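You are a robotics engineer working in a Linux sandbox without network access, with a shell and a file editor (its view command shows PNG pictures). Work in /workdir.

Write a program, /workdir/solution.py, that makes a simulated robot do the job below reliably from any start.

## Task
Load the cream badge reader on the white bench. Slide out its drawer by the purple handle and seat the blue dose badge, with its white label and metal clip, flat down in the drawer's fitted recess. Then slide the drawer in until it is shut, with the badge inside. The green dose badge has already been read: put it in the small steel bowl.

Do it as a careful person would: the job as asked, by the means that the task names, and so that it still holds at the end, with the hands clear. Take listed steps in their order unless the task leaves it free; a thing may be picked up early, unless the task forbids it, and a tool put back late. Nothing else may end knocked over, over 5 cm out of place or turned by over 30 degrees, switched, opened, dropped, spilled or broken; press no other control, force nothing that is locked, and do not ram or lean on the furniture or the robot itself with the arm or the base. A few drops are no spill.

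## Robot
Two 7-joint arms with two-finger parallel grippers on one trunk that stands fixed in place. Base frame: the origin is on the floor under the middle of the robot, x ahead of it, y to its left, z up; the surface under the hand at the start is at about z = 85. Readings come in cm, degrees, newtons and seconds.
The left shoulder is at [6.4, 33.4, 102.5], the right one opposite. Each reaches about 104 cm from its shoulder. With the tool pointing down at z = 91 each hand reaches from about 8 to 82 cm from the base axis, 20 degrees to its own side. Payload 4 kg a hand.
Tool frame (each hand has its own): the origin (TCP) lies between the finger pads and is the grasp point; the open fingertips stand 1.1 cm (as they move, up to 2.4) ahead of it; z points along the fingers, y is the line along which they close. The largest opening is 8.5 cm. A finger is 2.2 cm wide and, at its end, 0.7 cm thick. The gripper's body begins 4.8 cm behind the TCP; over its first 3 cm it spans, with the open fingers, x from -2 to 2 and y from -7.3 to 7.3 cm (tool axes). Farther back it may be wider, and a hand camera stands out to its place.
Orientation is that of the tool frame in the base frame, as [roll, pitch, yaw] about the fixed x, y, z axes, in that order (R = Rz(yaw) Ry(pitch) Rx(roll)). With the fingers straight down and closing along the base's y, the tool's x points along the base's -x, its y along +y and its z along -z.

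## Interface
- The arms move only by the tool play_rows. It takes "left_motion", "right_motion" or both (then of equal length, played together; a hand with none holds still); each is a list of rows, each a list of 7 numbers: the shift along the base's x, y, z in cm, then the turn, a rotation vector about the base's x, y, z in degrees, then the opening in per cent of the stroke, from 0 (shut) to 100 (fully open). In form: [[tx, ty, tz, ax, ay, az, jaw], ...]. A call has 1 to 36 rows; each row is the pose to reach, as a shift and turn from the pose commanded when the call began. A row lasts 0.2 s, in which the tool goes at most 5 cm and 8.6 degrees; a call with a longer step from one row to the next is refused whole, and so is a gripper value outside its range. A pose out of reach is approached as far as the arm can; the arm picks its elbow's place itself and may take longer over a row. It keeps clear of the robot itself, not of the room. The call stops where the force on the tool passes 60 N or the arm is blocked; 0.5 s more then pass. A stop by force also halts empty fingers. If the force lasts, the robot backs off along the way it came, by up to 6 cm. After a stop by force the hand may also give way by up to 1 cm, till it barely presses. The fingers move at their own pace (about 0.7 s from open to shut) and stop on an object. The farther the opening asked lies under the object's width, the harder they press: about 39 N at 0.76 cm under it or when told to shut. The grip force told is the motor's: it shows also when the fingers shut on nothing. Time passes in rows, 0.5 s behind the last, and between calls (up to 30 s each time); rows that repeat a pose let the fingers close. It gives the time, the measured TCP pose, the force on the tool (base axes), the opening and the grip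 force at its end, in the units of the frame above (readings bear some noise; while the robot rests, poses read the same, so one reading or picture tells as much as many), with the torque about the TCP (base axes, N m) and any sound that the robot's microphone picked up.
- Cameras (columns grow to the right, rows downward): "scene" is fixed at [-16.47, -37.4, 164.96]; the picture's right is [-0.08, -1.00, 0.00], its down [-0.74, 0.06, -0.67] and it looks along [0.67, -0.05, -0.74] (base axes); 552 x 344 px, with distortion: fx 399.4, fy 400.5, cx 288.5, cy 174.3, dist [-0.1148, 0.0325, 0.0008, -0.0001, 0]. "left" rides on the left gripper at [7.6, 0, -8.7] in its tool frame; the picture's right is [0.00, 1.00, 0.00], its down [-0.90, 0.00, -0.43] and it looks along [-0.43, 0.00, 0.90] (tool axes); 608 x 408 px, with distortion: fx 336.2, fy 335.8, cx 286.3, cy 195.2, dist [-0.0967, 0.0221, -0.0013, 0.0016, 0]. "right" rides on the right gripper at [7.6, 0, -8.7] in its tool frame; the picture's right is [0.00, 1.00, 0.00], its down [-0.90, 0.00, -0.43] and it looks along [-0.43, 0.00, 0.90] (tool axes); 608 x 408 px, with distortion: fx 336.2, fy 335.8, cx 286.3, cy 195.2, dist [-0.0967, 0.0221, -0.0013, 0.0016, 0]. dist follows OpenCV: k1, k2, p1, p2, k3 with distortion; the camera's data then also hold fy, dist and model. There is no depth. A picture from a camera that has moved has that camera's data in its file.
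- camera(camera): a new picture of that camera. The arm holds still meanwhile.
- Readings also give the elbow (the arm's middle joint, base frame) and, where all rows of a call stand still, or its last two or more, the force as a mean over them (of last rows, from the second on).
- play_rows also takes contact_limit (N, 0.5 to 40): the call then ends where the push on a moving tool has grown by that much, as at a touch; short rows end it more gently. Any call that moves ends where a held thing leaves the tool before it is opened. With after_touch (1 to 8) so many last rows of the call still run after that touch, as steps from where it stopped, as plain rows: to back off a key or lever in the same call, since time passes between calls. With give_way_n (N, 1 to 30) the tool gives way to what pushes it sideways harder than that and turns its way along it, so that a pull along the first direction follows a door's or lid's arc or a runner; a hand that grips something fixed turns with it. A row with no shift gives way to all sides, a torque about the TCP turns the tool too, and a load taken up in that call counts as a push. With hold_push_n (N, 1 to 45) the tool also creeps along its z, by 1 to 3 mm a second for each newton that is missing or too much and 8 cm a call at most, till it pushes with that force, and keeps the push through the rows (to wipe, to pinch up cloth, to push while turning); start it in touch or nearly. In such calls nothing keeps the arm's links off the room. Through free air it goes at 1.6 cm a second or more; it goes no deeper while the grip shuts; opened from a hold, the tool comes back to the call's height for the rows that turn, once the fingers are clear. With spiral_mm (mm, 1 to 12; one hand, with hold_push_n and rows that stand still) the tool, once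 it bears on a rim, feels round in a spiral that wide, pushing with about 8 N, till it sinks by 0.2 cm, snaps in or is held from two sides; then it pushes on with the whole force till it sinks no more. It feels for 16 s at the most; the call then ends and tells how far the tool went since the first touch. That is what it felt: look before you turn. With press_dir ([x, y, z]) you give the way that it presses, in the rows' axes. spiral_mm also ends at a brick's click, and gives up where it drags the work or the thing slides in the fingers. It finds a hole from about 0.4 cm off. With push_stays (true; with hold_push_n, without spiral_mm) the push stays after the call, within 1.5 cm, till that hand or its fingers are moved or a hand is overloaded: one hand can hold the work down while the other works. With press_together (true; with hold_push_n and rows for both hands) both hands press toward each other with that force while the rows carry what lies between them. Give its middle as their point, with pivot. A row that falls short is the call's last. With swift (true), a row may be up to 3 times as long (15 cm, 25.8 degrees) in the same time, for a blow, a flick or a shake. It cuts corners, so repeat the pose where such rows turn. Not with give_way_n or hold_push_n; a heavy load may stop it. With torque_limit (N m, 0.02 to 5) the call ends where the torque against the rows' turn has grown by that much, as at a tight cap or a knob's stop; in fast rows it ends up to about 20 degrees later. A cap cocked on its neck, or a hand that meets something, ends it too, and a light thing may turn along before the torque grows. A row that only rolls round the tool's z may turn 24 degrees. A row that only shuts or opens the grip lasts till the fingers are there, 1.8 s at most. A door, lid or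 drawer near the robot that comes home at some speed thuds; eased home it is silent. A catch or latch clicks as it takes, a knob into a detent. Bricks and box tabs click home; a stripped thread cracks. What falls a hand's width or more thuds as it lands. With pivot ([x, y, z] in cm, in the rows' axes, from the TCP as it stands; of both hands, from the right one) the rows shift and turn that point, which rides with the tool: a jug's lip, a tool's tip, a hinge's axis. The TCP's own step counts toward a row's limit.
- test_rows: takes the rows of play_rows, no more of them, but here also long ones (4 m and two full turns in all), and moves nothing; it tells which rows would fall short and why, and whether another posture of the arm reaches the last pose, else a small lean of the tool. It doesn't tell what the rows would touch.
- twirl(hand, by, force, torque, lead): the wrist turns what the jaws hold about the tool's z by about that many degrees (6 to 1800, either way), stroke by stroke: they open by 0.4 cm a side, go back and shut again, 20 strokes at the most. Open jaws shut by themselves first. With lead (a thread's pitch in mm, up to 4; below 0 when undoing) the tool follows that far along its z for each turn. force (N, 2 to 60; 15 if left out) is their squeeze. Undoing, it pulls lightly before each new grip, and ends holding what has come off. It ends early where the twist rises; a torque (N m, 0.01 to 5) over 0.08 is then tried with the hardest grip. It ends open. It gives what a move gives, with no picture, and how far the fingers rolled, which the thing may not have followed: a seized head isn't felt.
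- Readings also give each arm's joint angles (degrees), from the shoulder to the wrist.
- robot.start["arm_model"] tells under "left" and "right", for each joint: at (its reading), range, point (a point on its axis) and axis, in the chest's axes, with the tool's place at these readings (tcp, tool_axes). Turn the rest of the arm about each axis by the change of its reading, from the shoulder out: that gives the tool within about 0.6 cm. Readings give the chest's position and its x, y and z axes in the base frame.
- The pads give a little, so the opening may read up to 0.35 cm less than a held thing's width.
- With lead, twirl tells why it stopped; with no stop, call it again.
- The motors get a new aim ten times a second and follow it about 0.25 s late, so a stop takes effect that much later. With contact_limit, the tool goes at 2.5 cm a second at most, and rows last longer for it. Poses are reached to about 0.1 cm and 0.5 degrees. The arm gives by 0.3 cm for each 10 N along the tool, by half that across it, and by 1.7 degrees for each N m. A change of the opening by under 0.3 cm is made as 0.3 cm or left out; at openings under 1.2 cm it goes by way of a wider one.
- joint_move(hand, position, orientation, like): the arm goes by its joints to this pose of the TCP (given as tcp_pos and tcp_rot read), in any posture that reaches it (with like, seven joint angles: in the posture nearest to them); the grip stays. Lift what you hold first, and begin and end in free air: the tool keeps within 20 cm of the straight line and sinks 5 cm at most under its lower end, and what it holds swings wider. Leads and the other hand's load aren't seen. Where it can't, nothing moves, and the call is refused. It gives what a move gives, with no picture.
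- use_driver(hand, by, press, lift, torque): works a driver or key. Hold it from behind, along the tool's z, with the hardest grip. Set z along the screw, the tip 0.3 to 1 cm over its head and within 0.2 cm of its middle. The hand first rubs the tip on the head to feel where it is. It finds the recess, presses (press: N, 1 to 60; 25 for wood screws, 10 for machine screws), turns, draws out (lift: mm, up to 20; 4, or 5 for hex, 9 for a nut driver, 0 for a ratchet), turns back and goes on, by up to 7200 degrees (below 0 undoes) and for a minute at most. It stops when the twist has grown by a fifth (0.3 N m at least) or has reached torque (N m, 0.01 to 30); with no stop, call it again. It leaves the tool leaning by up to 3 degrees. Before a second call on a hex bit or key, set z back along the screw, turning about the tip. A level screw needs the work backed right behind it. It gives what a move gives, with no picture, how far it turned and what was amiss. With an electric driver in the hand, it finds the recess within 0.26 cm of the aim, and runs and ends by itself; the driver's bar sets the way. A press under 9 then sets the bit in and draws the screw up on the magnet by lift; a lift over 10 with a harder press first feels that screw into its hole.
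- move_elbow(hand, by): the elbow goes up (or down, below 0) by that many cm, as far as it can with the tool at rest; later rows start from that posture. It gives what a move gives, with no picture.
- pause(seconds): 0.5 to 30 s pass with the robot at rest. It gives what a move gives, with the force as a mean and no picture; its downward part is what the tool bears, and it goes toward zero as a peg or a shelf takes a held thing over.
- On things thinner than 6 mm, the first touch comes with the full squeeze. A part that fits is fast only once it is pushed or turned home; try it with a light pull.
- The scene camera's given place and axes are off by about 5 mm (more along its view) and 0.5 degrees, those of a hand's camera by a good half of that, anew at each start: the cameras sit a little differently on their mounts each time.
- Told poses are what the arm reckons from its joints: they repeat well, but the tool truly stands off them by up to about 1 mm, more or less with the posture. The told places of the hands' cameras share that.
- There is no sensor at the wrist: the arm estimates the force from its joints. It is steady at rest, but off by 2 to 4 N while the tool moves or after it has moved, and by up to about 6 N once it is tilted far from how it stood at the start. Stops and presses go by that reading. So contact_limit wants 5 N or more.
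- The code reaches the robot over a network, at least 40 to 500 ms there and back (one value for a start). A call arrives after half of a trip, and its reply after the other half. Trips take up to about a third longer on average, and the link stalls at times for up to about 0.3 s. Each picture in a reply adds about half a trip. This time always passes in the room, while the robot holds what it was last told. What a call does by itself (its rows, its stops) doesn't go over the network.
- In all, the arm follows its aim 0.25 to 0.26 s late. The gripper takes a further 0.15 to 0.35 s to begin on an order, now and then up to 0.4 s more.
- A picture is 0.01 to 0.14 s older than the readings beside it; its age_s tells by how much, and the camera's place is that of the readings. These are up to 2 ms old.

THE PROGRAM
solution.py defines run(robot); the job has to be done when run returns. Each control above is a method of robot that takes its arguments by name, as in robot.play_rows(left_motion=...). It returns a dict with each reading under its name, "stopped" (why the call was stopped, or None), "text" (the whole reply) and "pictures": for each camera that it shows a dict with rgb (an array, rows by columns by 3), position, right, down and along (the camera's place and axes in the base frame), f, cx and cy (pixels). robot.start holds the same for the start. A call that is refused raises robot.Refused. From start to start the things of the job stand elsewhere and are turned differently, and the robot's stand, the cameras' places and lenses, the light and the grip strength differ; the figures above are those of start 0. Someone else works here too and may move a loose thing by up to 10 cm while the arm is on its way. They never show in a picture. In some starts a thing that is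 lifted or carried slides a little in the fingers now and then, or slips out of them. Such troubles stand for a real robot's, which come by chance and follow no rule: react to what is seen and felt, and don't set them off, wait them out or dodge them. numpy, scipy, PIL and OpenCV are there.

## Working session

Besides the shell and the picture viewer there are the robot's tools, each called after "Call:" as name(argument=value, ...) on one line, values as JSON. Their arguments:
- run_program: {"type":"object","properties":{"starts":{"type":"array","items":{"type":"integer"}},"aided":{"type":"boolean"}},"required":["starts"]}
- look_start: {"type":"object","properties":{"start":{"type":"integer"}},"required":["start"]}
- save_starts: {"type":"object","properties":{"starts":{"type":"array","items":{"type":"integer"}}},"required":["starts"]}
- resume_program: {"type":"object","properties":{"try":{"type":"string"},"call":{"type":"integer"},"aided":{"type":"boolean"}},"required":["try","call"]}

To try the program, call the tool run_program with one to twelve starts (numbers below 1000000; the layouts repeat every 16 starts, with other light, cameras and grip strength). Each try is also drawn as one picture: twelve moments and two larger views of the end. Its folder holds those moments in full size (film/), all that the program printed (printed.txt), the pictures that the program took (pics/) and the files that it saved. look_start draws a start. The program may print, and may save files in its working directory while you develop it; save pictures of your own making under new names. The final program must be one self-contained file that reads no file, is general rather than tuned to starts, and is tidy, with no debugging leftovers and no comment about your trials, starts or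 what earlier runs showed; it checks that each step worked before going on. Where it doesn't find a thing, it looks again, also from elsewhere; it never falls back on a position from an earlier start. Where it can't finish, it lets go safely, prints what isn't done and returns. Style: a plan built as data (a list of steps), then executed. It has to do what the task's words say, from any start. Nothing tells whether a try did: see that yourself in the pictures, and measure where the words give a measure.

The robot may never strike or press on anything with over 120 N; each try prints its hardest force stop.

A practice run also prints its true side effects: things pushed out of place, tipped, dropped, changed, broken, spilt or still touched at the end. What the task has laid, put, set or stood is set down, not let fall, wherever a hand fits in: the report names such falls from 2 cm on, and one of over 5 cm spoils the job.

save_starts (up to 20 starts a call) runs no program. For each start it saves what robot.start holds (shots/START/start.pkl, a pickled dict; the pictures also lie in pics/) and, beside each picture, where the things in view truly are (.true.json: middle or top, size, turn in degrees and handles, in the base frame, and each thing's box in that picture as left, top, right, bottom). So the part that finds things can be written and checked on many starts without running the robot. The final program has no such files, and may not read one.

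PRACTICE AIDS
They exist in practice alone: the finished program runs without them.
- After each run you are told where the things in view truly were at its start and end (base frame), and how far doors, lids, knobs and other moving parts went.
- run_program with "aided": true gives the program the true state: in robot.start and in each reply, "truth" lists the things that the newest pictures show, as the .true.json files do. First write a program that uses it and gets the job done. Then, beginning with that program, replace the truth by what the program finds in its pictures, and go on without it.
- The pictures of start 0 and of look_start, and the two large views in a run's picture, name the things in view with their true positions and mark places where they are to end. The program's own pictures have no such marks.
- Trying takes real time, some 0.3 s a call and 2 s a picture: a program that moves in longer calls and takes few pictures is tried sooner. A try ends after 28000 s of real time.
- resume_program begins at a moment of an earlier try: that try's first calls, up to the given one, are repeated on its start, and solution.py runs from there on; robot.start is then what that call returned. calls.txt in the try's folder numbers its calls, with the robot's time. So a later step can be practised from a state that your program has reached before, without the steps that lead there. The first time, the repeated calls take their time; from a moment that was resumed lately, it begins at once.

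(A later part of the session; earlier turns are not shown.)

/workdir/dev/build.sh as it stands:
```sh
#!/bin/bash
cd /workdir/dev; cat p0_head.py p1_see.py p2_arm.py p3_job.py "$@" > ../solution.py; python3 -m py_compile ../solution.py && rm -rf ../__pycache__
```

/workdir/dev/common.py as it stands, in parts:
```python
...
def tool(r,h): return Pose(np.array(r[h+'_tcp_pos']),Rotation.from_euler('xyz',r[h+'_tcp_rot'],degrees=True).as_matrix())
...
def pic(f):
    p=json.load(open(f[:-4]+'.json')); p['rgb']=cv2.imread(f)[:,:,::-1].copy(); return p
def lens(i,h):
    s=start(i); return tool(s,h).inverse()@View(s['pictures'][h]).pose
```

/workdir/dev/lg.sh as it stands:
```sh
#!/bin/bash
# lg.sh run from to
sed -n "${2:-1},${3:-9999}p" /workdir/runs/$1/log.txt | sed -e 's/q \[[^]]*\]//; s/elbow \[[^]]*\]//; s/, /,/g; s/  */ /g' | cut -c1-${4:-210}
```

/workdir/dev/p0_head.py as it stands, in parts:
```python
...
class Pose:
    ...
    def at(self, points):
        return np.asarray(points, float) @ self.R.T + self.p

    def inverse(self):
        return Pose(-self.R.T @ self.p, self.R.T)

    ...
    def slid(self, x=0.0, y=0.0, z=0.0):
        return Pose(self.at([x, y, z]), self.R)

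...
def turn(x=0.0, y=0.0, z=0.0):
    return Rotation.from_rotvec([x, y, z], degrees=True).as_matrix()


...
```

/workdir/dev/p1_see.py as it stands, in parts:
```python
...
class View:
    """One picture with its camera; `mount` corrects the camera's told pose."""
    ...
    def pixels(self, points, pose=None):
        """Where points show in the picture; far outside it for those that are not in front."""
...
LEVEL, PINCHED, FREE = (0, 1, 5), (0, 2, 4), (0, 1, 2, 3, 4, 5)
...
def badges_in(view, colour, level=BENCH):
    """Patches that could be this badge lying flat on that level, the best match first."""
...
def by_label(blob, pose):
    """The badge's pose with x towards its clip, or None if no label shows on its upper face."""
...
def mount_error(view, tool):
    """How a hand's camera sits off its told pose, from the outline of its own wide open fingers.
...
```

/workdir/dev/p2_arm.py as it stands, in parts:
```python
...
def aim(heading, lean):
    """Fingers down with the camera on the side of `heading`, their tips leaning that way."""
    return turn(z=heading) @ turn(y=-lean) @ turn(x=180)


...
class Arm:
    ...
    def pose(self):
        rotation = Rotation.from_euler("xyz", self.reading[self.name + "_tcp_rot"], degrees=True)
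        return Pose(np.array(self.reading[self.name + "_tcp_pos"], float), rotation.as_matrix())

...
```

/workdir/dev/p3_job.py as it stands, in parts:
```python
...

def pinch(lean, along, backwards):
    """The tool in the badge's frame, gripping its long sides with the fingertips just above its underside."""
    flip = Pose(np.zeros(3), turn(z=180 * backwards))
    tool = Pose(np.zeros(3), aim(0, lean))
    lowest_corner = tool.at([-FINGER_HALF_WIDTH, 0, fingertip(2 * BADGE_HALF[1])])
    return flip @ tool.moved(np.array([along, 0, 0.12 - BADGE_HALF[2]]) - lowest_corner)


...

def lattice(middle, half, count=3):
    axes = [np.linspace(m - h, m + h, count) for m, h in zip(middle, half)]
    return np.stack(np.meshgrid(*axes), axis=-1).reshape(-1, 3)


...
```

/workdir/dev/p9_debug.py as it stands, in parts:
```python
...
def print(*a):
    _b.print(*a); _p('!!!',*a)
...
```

View /workdir/view/a.png

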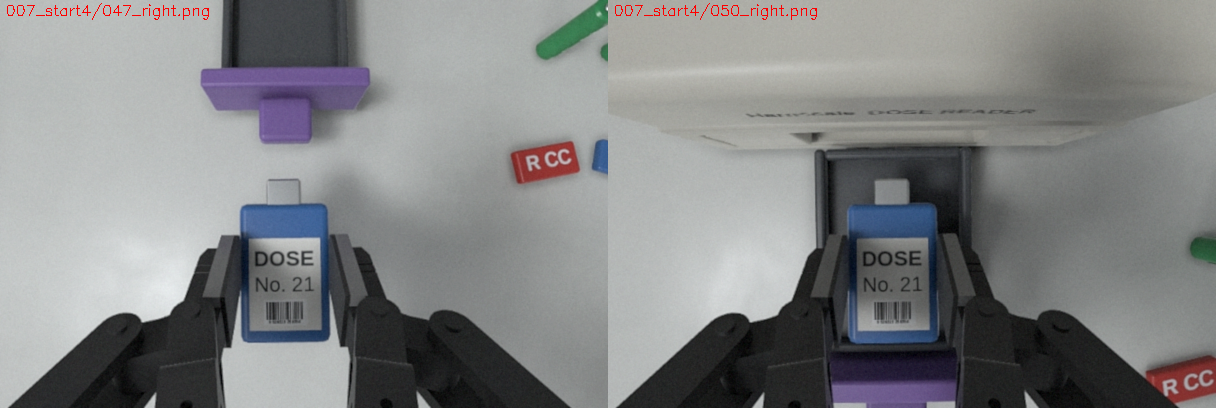

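```bash
cd /workdir; dev/lg.sh 007_start5 | grep -A16 -B8 '!!! seat' ; ls runs/007_start5/pics | grep png | tr '\n' ' '
```

```text
26 l seat_blue/pick_up t 52.2 [67.48,20.71,92.46] [179.8,-49.9,16.2] F [2.3,-1.3,-1.1] w 8.52 0.2 
27 camera left seat_blue/pick_up ('drawer',9.78) ('blue ',[69.2,21.2,85.4],-74.0,0) ('green',[50.0,28.7,85.4],102.0,0) ('steel',[39.0,56.0,87.2],-176.0,0)
 flat_badge -> Pose([68.79 21.13 85.45],[ 0. 0. 16.4])
28 l seat_blue/pick_up t 53.8 [67.43,20.79,89.94] [-179.9,-50.3,16.0] F [1.5,-1.0,-1.0] w 4.91 0.0 
29 l pick_up/creep t 56.4 [67.48,20.7,87.45] [179.8,-49.8,16.8] F [1.9,-0.5,1.6] w 4.91 0.0 
30 l pick_up/grip t 58.4 [67.47,20.71,87.45] [179.8,-49.8,16.8] F [1.9,-0.5,1.6] w 3.6 20.0 
31 l seat_blue/pick_up t 60.2 [67.44,20.74,94.49] [179.8,-49.8,16.8] F [1.3,0.0,-1.4] w 3.6 20.3 
32 l _run_module_as_main/seat_blue t 62.5 [80.6,28.5,94.5] [-179.7,-49.9,50.0] F [0.9,-0.7,-0.1] w 2.92 0.0 stopped in row 10 (left hand): the held thing left the tool; the commanded pose is now the measured on
!!! seat the blue badge: stopped in row 10 (left hand): the held thing left the tool; the commanded pose is now the measured one
33 l let_go/grip t 63.9 [80.58,28.5,94.55] [-179.7,-49.9,49.9] F [2.0,-0.9,0.1] w 3.52 0.2 
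34 l let_go/creep t 66.4 [78.13,25.53,97.76] [-179.7,-49.9,49.9] F [3.1,-1.1,-1.3] w 3.52 0.0 
35 l let_go/grip t 68.4 [78.16,25.53,97.68] [-179.7,-49.9,49.9] F [2.8,-1.1,-1.2] w 8.52 0.1 
37 l inspect/look_at t 70.0 [78.12,25.56,101.04] [-179.8,-49.9,50.0] F [1.5,-1.1,0.0] w 8.52 0.0 
38 l inspect/look_at t 74.0 [61.94,22.6,101.45] [-179.8,-25.2,-10.6] F [1.6,-0.8,-0.4] w 8.52 0.1 
39 camera left inspect/look_at ('drawer',9.78) ('blue ',[80.7,28.3,85.4],-49.0,0) ('green',[50.0,28.7,85.4],102.0,0) ('steel',[39.0,56.0,87.2],-176.0,0)
 flat_badge -> None
41 l inspect/look_at t 76.5 [73.43,28.68,101.41] [179.9,-24.7,-3.9] F [0.7,0.3,-1.3] w 8.52 0.1 
42 camera left inspect/look_at ('drawer',9.78) ('blue ',[80.7,28.3,85.4],-49.0,0) ('green',[50.0,28.7,85.4],102.0,0) ('steel',[39.0,56.0,87.2],-176.0,0)
 flat_badge -> Pose([80.45 27.98 85.45],[ 0. 0. 40.9])
 search -> Pose([80.45 27.98 85.45],[ 0. 0. 40.9])
44 l seat_blue/pick_up t 80.4 [79.46,27.04,101.02] [179.7,-50.3,40.9] F [0.5,-1.9,-1.5] w 8.52 0.1 
45 l seat_blue/pick_up t 82.3 [79.35,27.15,92.47] [-179.5,-49.7,40.5] F [0.3,-0.4,0.1] w 8.52 0.0 
46 camera left seat_blue/pick_up ('drawer',9.78) ('blue ',[80.7,28.3,85.4],-49.0,0) ('green',[50.0,28.7,85.4],102.0,0) ('steel',[39.0,56.0,87.2],-176.0,0)
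 flat_badge -> Pose([80.38 28.03 85.45],[ 0. 0. 40.7])
47 l seat_blue/pick_up t 83.9 [79.32,27.12,89.99] [179.8,-50.1,41.0] F [1.4,-0.6,0.4] w 4.91 0.1 
000_left.png 000_right.png 000_scene.png 010_left.png 013_left.png 025_left.png 026_scene.png 031_left.png 034_left.png 050_left.png 053_left.png 058_left.png 066_left.png 069_left.png 077_left.png 083_left.png 095_left.png 096_scene.png 101_left.png 102_scene.png 105_left.png 108_left.png 117_left.png 128_left.png 
```

```bash
cd /workdir; cat dev/common.py; for r in 007_start1 007_start3 007_start6; do grep -B1 in_hand runs/$r/log.txt | sed -e 's/_run_module_as_main//; s/, /,/g; s/  */ /g' | cut -c1-170; done
```

```text
import sys,pickle,json,time,glob
exec(open('/workdir/dev/p0_head.py').read()+open('/workdir/dev/p1_see.py').read())
np.set_printoptions(precision=2,suppress=True,linewidth=200)
def tool(r,h): return Pose(np.array(r[h+'_tcp_pos']),Rotation.from_euler('xyz',r[h+'_tcp_rot'],degrees=True).as_matrix())
def rv(R): return Rotation.from_matrix(R).as_rotvec(degrees=True)
def start(i): return pickle.load(open(f'/workdir/shots/{i}/start.pkl','rb'))
def truth(i):
    T={}
    for c in ('scene','left','right'):
        for t in json.load(open(f'/workdir/shots/{i}/pics/000_{c}.true.json'))['things']: T.setdefault(t['name'],t)
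    return T
def pic(f):
    p=json.load(open(f[:-4]+'.json')); p['rgb']=cv2.imread(f)[:,:,::-1].copy(); return p
def lens(i,h):
    s=start(i); return tool(s,h).inverse()@View(s['pictures'][h]).pose
 measure_drawer -> Pose([ 30.33 -79.17 88.6 ],[ 0. 0. -48.7])
 in_hand -> Pose([-0.66 -0. 2.07],[180. -23.1 -0. ])
--
38 camera right /seat_blue ('drawer',9.82) ('blue ',[35.0,-84.7,89.8],-138.0,7) ('green',[19.3,-51.4,85.4],-68.0,0) ('steel',[53.0,-38.2,87.2],120.0,0)
 in_hand -> Pose([-0.56 0. 1.98],[180. -29.9 0. ])
--
78 camera right /bowl_green ('drawer',0.0) ('green',[53.0,-37.9,94.4],-7.0,60) ('steel',[53.0,-38.2,87.2],120.0,0)
 in_hand -> Pose([0.39 0. 3.4 ],[180. 49.7 180. ])
 measure_drawer -> Pose([ 31.88 -81.04 88.6 ],[ 0. 0. -47.7])
 in_hand -> Pose([-0.67 0. 2.14],[180. 21.9 180. ])
--
38 camera right /seat_blue ('drawer',9.8) ('blue ',[36.8,-86.5,90.0],42.0,3) ('green',[35.5,-46.6,85.4],126.0,0) ('steel',[49.3,-33.7,87.2],61.0,0)
 in_hand -> Pose([-0.64 0. 2.07],[180. 22.4 180. ])
--
78 camera right /bowl_green ('drawer',0.0) ('green',[49.1,-33.6,94.4],119.0,60) ('steel',[49.3,-33.7,87.2],61.0,0)
 in_hand -> Pose([0.51 0. 3.37],[-180. 49.1 -180. ])
 measure_drawer -> Pose([ 78.93 -35.95 88.6 ],[ 0. 0. -3.5])
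 in_hand -> Pose([-0.85 -0. 2.36],[180. -28.4 0. ])
--
38 camera right /seat_blue ('drawer',9.77) ('blue ',[86.3,-36.4,90.2],-94.0,1) ('green',[57.5,-19.0,85.4],103.0,0) ('steel',[57.3,8.1,87.2],171.0,0)
 in_hand -> Pose([-0.61 -0. 1.99],[180. -27.2 0. ])
--
87 camera right /bowl_green ('drawer',0.0) ('green',[57.1,8.5,94.3],9.0,60) ('steel',[57.3,8.1,87.2],171.0,0)
 in_hand -> Pose([0.4 0. 3.41],[180. 48.4 180. ])
```

```bash
cd /workdir; cat > dev/harness.py <<'E'
from common import *
import re,ast,os
def shots_of(run):
    """list of dict(file,cam,who,truth,prev) for each camera call in a run's log"""
    files=sorted(f for f in glob.glob(f'/workdir/runs/{run}/pics/*.png') if not os.path.basename(f).startswith('000'))
    out=[];last={}
    lines=open(f'/workdir/runs/{run}/log.txt').read().split('\n')
    for k,l in enumerate(lines):
        m=re.match(r'(\d+) camera (\w+) (\S+) ?(.*)',l)
        if m:
            T={}
            for t in re.findall(r"\('[^()]*\)",m[4]):
                t=ast.literal_eval(t); T[t[0].strip()]=t[1:]
            out.append(dict(file=files[len(out)],cam=m[2],who=m[3],truth=T,n=int(m[1]),w=last.get(m[2][0]),after=lines[k+1:k+3]))
        m=re.match(r'\d+ ([lr]) .* w ([\d.]+) ',l)
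        if m: last[m[1]]=float(m[2])
    return out
_m={}
def mount_of(run,h):
    if (run,h) not in _m:
        i=int(run.split('start')[1]); L=lens(i%16,h)
        best=(0,None)
        for s in shots_of(run):
            if s['cam']==h and s['w'] and s['w']>8.4:
                v=View(pic(s['file'])); m,sh=mount_error(v,v.pose@L.inverse())
                if sh>best[0]: best=(sh,m)
                if sh>0.97: break
        _m[run,h]=(L,best[1])
    return _m[run,h]
def view_of(run,s):
    v=View(pic(s['file']))
    if s['cam']!='scene':
        L,m=mount_of(run,s['cam']); v.tool=v.pose@L.inverse(); v.pose=v.pose@m
    return v
def true_badge(t):
    c,yaw,tilt=t
    R=turn(z=yaw+90); return Pose(np.array(c)+[0,0,0.05*(c[2]==85.4)],R).slid(x=-0.52)
E
cat > dev/m8.py <<'E'
from harness import *
ims=[]
for run in ['007_start1','007_start2','007_start3','007_start6']:
    for s in shots_of(run):
        if 'pick_up' in s['who']:
            col='blue' if 'blue' in s['who'] else 'green'
            v=view_of(run,s); seen=badges_in(v,col)[0]; P=by_label(seen.blob,seen.pose)
            xs=np.arange(-3.6,4.6,.02); ys=np.arange(-2.4,2.4,.02)
            g=np.stack([*np.meshgrid(xs,ys),np.full((len(ys),len(xs)),.45)],-1)
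            w=v.pixels(P.at(g)).astype(np.float32)
            ch=cv2.remap(v.saturation*v.value,w[...,0],w[...,1],1)
            rgb=cv2.remap(cv2.imread(s['file']),w[...,0],w[...,1],1); ims.append(rgb)
            def edges(prof,ax):
                d=np.gradient(cv2.GaussianBlur(prof[None].astype(np.float32),(0,0),1.5)[0]); 
                from scipy.signal import find_peaks
                pk,_=find_peaks(abs(d),height=0.3*abs(d).max()); return ax[pk].round(2)
            print(run,col,'x',edges(ch[(abs(ys)<1.1)&(abs(ys)>.75)].mean(0),xs),'y',edges(ch[:,(xs>-2)&(xs<1)].mean(1),ys),(P.p-true_badge(s['truth'][col]).p))
ims=ims[:8]
cv2.imwrite('../view/a.png',np.vstack([np.hstack(ims[:3]),np.hstack(ims[3:6])]))
E
cd dev; python3 m8.py
```

```text
007_start1 blue x [-2.68 -2.24  1.38  2.74] y [-1.72 -1.4   1.42  1.74] [0.14 0.04 0.  ]
007_start1 green x [-2.68 -2.24  1.38  2.76] y [-1.72 -1.42  1.4   1.72] [-0.04  0.    0.  ]
007_start2 blue x [-2.7  -2.24  1.4   2.72] y [-1.72 -1.42  1.4   1.74] [ 0.04 -0.    0.  ]
007_start2 blue x [-2.68 -2.22  1.4   2.74] y [-1.72 -1.42  1.4   1.74] [0.02 0.03 0.  ]
007_start2 green x [-2.66 -2.24  1.4   2.74] y [-1.74 -1.44  1.42  1.7 ] [-0.08  0.    0.  ]
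007_start3 blue x [-2.78 -2.22  1.38  2.66] y [-1.76 -1.42  1.4   1.72] [ 0.08 -0.04  0.  ]
007_start3 green x [-2.68 -2.2   1.42  2.74] y [-1.74 -1.44  1.42  1.7 ] [-0.04  0.13  0.  ]
007_start6 blue x [-2.7  -2.22  1.4   2.7 ] y [-1.72 -1.4   1.4   1.74] [0.02 0.04 0.  ]
007_start6 green x [-2.64 -2.22  1.38  2.76] y [-1.74 -1.42  1.42  1.7 ] [-0.04  0.    0.  ]
```

View /workdir/view/a.png

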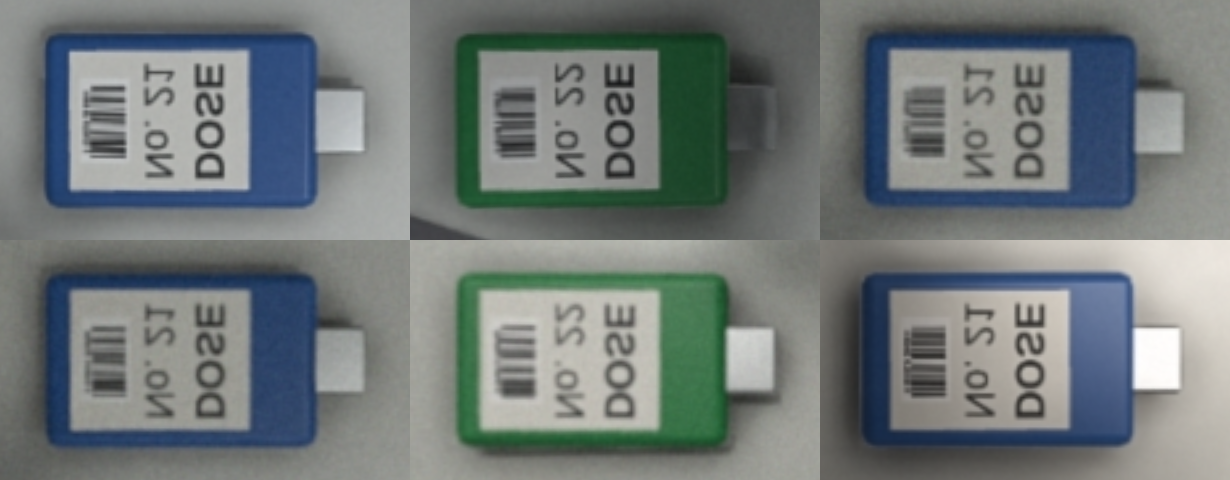

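```bash
cd /workdir/dev; cat > m9.py <<'E'
from harness import *
LABEL_OUTLINE = np.array([((-2.2, -1.2, 0.45), (-2.2, 1.2, 0.45), (-1, 0, 0)),
                          ((1.4, -1.2, 0.45), (1.4, 1.2, 0.45), (1, 0, 0)),
                          ((-2.0, -1.4, 0.45), (1.2, -1.4, 0.45), (0, -1, 0)),
                          ((-2.0, 1.4, 0.45), (1.2, 1.4, 0.45), (0, 1, 0))])
def edge_points(view, pose, lines,count=12):
    points, normals = [], []
    for start, end, outwards in lines:
        points.append(np.linspace(start, end, count))
        first, last, outside = view.pixels(pose.at([start, end, start + outwards]))
        normal = np.array([first[1] - last[1], last[0] - first[0]]) / np.linalg.norm(last - first)
        normals.append(np.tile(normal * np.sign(normal @ (outside - first)), (count, 1)))
    return np.vstack(points), np.vstack(normals)
def samp(layer,p): return map_coordinates(layer,[p[...,1],p[...,0]],order=1,mode='nearest')
def on_label(view,guess,freedom,mode):
    layer={'c':view.saturation*view.value,'r':-view.value*(1-view.saturation),'s':view.saturation}[mode]
    pose=guess
    for reach in (6,3,1.5):
        pts,nrm=edge_points(view,pose,LABEL_OUTLINE)
        px=view.pixels(pose.at(pts)); off=np.arange(-reach,reach+.05,.1)
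        P=px+off[:,None,None]*nrm
        if mode=='r' and reach>2: layer_=view.saturation*view.value
        else: layer_=layer
        st=samp(layer_,P+nrm)-samp(layer_,P-nrm)
        edge=px+off[st.argmax(0),None]*nrm; ok=st.max(0)>0.03
        def pose_of(v):
            c=np.zeros(6); c[list(freedom)]=v; return pose@Pose(c[:3],turn(*(c[3:]*20)))
        def mis(v): return ((view.pixels(pose_of(v).at(pts))-edge)*nrm).sum(1)*ok
        r=least_squares(mis,np.zeros(len(freedom)),loss='cauchy',f_scale=1.0); pose=pose_of(r.x)
    return pose,(ok&(abs(r.fun)<.8)).mean(),r.fun.std()
exec(open('p3_job.py').read().split('def lattice')[0].replace('def pinch','def aim(h,l): return turn(z=h)@turn(y=-l)@turn(x=180)\ndef pinch'))
for run in ['007_start1','007_start2','007_start3','007_start4','007_start5','007_start6']:
    S=shots_of(run); n=0
    for s in S:
        a=[l for l in s['after'] if 'in_hand' in l]
        if a and n<5:
            n+=1
            col='blue' if 'blue' in s['who'] else 'green'
            v=view_of(run,s); nums=[float(x) for x in re.findall(r'-?\d+\.?\d*',a[0])]
            old=Pose(np.array(nums[:3]),Rotation.from_euler('xyz',nums[3:],degrees=True).as_matrix())
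            out=[]
            for mode,fr in (('c',(0,1,2,4,5)),('r',(0,1,2,4,5)),('r',FREE)):
                P,sh,sd=on_label(v,v.tool@old,fr,mode)
                c=P.at([.52,0,0])-s['truth'][col][0]
                out.append(f'{c} tilt {P.tilt:.1f} sh {sh:.2f} sd {sd:.2f}')
            print(run[4:],s['n'],col[0],'true tilt',s['truth'][col][2],'|',' | '.join(out))
E
python3 m9.py
```

```text
start1 35 b true tilt 0 | [ 0.11  0.01 -0.01] tilt 0.3 sh 1.00 sd 0.06 | [ 0.11  0.01 -0.01] tilt 0.3 sh 1.00 sd 0.06 | [ 0.11  0.01 -0.01] tilt 0.6 sh 1.00 sd 0.06
start1 38 b true tilt 7 | [ 0.16  0.01 -0.08] tilt 6.6 sh 1.00 sd 0.07 | [ 0.16  0.01 -0.08] tilt 6.4 sh 1.00 sd 0.06 | [ 0.16  0.01 -0.08] tilt 6.5 sh 1.00 sd 0.06
start1 78 g true tilt 60 | [-0.01  0.06  0.02] tilt 59.2 sh 1.00 sd 0.30 | [-0.    0.12 -0.04] tilt 59.2 sh 1.00 sd 0.25 | [-0.    0.12 -0.05] tilt 59.2 sh 1.00 sd 0.25
start2 35 b true tilt 1 | [ 0.02 -0.01 -0.06] tilt 0.7 sh 0.98 sd 0.30 | [ 0.02 -0.01 -0.07] tilt 1.3 sh 1.00 sd 0.24 | [ 0.02 -0.   -0.07] tilt 1.3 sh 1.00 sd 0.24
start2 38 b true tilt 5 | [-0.04  0.01 -0.09] tilt 6.9 sh 0.98 sd 0.38 | [-0.02  0.02 -0.06] tilt 4.2 sh 1.00 sd 0.16 | [-0.02  0.02 -0.06] tilt 4.2 sh 1.00 sd 0.16
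start2 61 b true tilt 1 | [ 0.01 -0.09 -0.02] tilt 0.5 sh 0.98 sd 0.24 | [ 0.01 -0.09 -0.05] tilt 0.5 sh 1.00 sd 0.23 | [ 0.01 -0.08 -0.04] tilt 1.9 sh 1.00 sd 0.21
start2 64 b true tilt 4 | [-0.01 -0.04 -0.04] tilt 5.2 sh 0.96 sd 0.30 | [-0.01 -0.03 -0.08] tilt 5.5 sh 1.00 sd 0.21 | [-0.01 -0.03 -0.07] tilt 5.6 sh 1.00 sd 0.20
start2 106 g true tilt 60 | [0.06 0.04 0.07] tilt 60.3 sh 1.00 sd 0.20 | [ 0.03 -0.01 -0.  ] tilt 59.8 sh 1.00 sd 0.29 | [ 0.03 -0.01 -0.  ] tilt 59.8 sh 1.00 sd 0.28
start3 35 b true tilt 0 | [ 0.07  0.05 -0.06] tilt 0.6 sh 1.00 sd 0.27 | [ 0.06  0.06 -0.1 ] tilt 0.4 sh 1.00 sd 0.26 | [ 0.07  0.06 -0.1 ] tilt 0.7 sh 1.00 sd 0.27
start3 38 b true tilt 3 | [ 0.05  0.1  -0.11] tilt 4.3 sh 0.98 sd 0.32 | [ 0.05  0.1  -0.13] tilt 4.3 sh 1.00 sd 0.26 | [ 0.06  0.1  -0.12] tilt 4.2 sh 1.00 sd 0.26
start3 78 g true tilt 60 | [-0.02  0.1   0.  ] tilt 60.8 sh 1.00 sd 0.26 | [-0.06  0.07 -0.05] tilt 60.6 sh 1.00 sd 0.25 | [-0.06  0.07 -0.05] tilt 60.6 sh 1.00 sd 0.25
start4 35 b true tilt 0 | [ 0.09 -0.14  0.1 ] tilt 0.6 sh 1.00 sd 0.26 | [ 0.09 -0.14  0.1 ] tilt 1.7 sh 1.00 sd 0.25 | [ 0.09 -0.15  0.11] tilt 2.5 sh 0.98 sd 0.24
start4 38 b true tilt 5 | [ 0.12 -0.15  0.07] tilt 5.2 sh 1.00 sd 0.28 | [ 0.12 -0.15  0.1 ] tilt 3.5 sh 1.00 sd 0.26 | [ 0.12 -0.16  0.11] tilt 3.8 sh 1.00 sd 0.22
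start4 61 b true tilt 0 | [ 0.06 -0.07  0.07] tilt 0.9 sh 1.00 sd 0.26 | [ 0.06 -0.06  0.07] tilt 1.3 sh 1.00 sd 0.25 | [ 0.06 -0.06  0.07] tilt 1.8 sh 1.00 sd 0.24
start4 64 b true tilt 5 | [ 0.05 -0.16  0.05] tilt 5.7 sh 1.00 sd 0.32 | [ 0.04 -0.17  0.03] tilt 5.6 sh 1.00 sd 0.27 | [ 0.04 -0.16  0.03] tilt 5.7 sh 1.00 sd 0.26
start4 87 b true tilt 1 | [ 0.13 -0.13  0.12] tilt 1.8 sh 1.00 sd 0.30 | [ 0.13 -0.13  0.09] tilt 1.8 sh 1.00 sd 0.26 | [ 0.13 -0.13  0.09] tilt 2.7 sh 1.00 sd 0.22
start5 52 b true tilt 0 | [-0.02  0.03  0.11] tilt 0.4 sh 0.98 sd 0.25 | [-0.02  0.04  0.08] tilt 0.4 sh 1.00 sd 0.22 | [-0.02  0.04  0.09] tilt 1.6 sh 1.00 sd 0.20
start5 55 b true tilt 1 | [-0.03  0.01  0.15] tilt 0.6 sh 0.96 sd 0.28 | [-0.01  0.03  0.09] tilt 0.8 sh 1.00 sd 0.22 | [-0.02  0.03  0.09] tilt 1.5 sh 1.00 sd 0.20
start5 94 g true tilt 60 | [0.14 0.08 0.09] tilt 62.8 sh 0.98 sd 0.34 | [-0.05  0.06 -0.04] tilt 60.4 sh 1.00 sd 0.23 | [-0.05  0.06 -0.04] tilt 60.5 sh 1.00 sd 0.23
start6 35 b true tilt 0 | [ 0.    0.06 -0.07] tilt 0.8 sh 1.00 sd 0.29 | [-0.    0.06 -0.09] tilt 1.6 sh 1.00 sd 0.23 | [-0.    0.05 -0.08] tilt 2.5 sh 1.00 sd 0.22
start6 38 b true tilt 1 | [-0.   -0.03 -0.01] tilt 1.2 sh 0.98 sd 0.36 | [-0.01 -0.03 -0.05] tilt 0.2 sh 1.00 sd 0.24 | [-0.01 -0.04 -0.03] tilt 2.2 sh 1.00 sd 0.23
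start6 87 g true tilt 60 | [-0.03 -0.1   0.05] tilt 60.1 sh 1.00 sd 0.26 | [-0.04 -0.04  0.01] tilt 60.8 sh 0.98 sd 0.24 | [-0.04 -0.04  0.01] tilt 60.8 sh 1.00 sd 0.23
```

```bash
cd /workdir; python3 -c "import cv2;print(cv2.__version__,hasattr(cv2,'approxPolyN'))"; for r in 1 2 3 5 6; do echo == $r; grep -E "slide_in/creep|slide_out/creep" runs/007_start$r/log.txt | sed -e 's/q \[[^]]*\]//; s/elbow \[[^]]*\]//; s/, /,/g; s/  */ /g' | cut -c1-150;  grep -E "measure_drawer" runs/007_start$r/log.txt | sed -n '1p;$p' | tr '\n' ' '; echo; done
```

```text
4.12.0 True
== 1
15 r slide_out/creep t 36.4 [30.66,-79.5,90.0] [179.4,-34.6,-49.1] F [-0.1,-2.2,-4.0] w 2.8 35.1 
16 r slide_out/creep t 38.7 [29.65,-78.34,89.99] [179.5,-34.6,-49.1] F [2.6,0.8,-0.9] w 2.8 34.6 
53 r slide_in/creep t 101.7 [35.41,-85.02,90.0] [-178.4,-35.7,-48.9] F [-1.8,1.0,-3.0] w 2.8 34.6 
54 r slide_in/creep t 105.1 [36.05,-85.73,89.99] [-178.0,-35.5,-48.9] F [-9.5,7.9,-0.4] w 2.8 35.2 click
      measure_drawer -> Pose([ 36.85 -86.56  88.6 ],[  0.    0.  -48.7])       measure_drawer -> Pose([ 36.85 -86.54  88.6 ],[  0.    0.  -48.9]) 
== 2
15 r slide_out/creep t 43.2 [79.32,-25.71,90.05] [-179.5,-35.0,4.2] F [4.0,0.5,-2.1] w 2.81 36.8 
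16 r slide_out/creep t 45.8 [77.82,-25.8,90.04] [-179.3,-35.0,4.1] F [3.4,-1.7,-1.0] w 2.81 37.0 
79 r slide_in/creep t 185.2 [86.71,-25.15,90.03] [178.9,-36.5,3.7] F [-2.1,1.5,-2.4] w 2.81 37.2 
80 r slide_in/creep t 188.7 [87.67,-25.05,89.99] [178.7,-36.8,3.7] F [-1.0,-0.1,-1.7] w 2.85 36.9 TOUCH click
      measure_drawer -> Pose([ 88.77 -25.03  88.6 ],[0. 0. 4.])       measure_drawer -> Pose([ 88.79 -25.04  88.6 ],[0.  0.  4.1]) 
== 3
15 r slide_out/creep t 40.5 [32.01,-81.3,89.86] [-179.6,-40.4,-48.0] F [-1.9,-2.8,-0.1] w 2.8 32.2 
16 r slide_out/creep t 43.0 [31.0,-80.19,89.86] [-179.5,-40.3,-48.1] F [-2.7,-4.2,0.9] w 2.8 31.7 
53 r slide_in/creep t 113.3 [36.93,-86.68,89.9] [179.7,-39.7,-47.6] F [-1.8,2.5,0.8] w 2.8 31.8 
54 r slide_in/creep t 117.0 [37.61,-87.43,89.91] [179.6,-39.5,-47.6] F [-8.5,7.0,1.4] w 2.8 32.3 click
      measure_drawer -> Pose([ 38.49 -88.27  88.6 ],[  0.    0.  -47.7])       measure_drawer -> Pose([ 38.55 -88.31  88.6 ],[  0.    0.  -47.9]) 
== 5
14 l slide_out/creep t 35.1 [86.24,35.25,88.61] [179.5,-65.4,51.4] F [4.4,-3.0,0.5] w 2.79 20.4 
15 l slide_out/creep t 37.1 [85.35,34.15,88.62] [179.5,-65.3,51.2] F [2.7,-3.9,0.9] w 2.79 20.9 
70 l slide_in/creep t 124.8 [90.85,41.02,88.71] [-180.0,-64.9,51.4] F [2.3,-1.3,-1.6] w 2.79 20.7 
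71 l slide_in/creep t 128.2 [91.43,41.75,88.71] [-180.0,-65.0,51.4] F [-0.2,-2.9,-0.2] w 2.79 20.1 TOUCH click
      measure_drawer -> Pose([92.4 43.  88.6],[ 0.   0.  51.1])       measure_drawer -> Pose([92.36 43.03 88.6 ],[ 0.   0.  51.1]) 
== 6
15 r slide_out/creep t 39.0 [79.36,-36.03,90.05] [-179.0,-35.2,-3.0] F [2.4,-1.3,-0.7] w 2.81 37.7 
16 r slide_out/creep t 41.1 [77.88,-35.93,90.07] [-178.8,-35.0,-3.0] F [1.4,0.3,1.3] w 2.81 38.0 
53 r slide_in/creep t 101.7 [86.63,-36.38,90.01] [179.1,-35.3,-3.6] F [-1.1,-1.4,0.5] w 2.81 37.2 
54 r slide_in/creep t 105.2 [87.66,-36.47,90.02] [178.9,-35.3,-3.6] F [-2.4,-0.3,2.1] w 2.81 37.3 TOUCH click
      measure_drawer -> Pose([ 88.76 -36.53  88.6 ],[ 0.   0.  -3.3])       measure_drawer -> Pose([ 88.76 -36.53  88.6 ],[ 0.   0.  -3.5]) 
```

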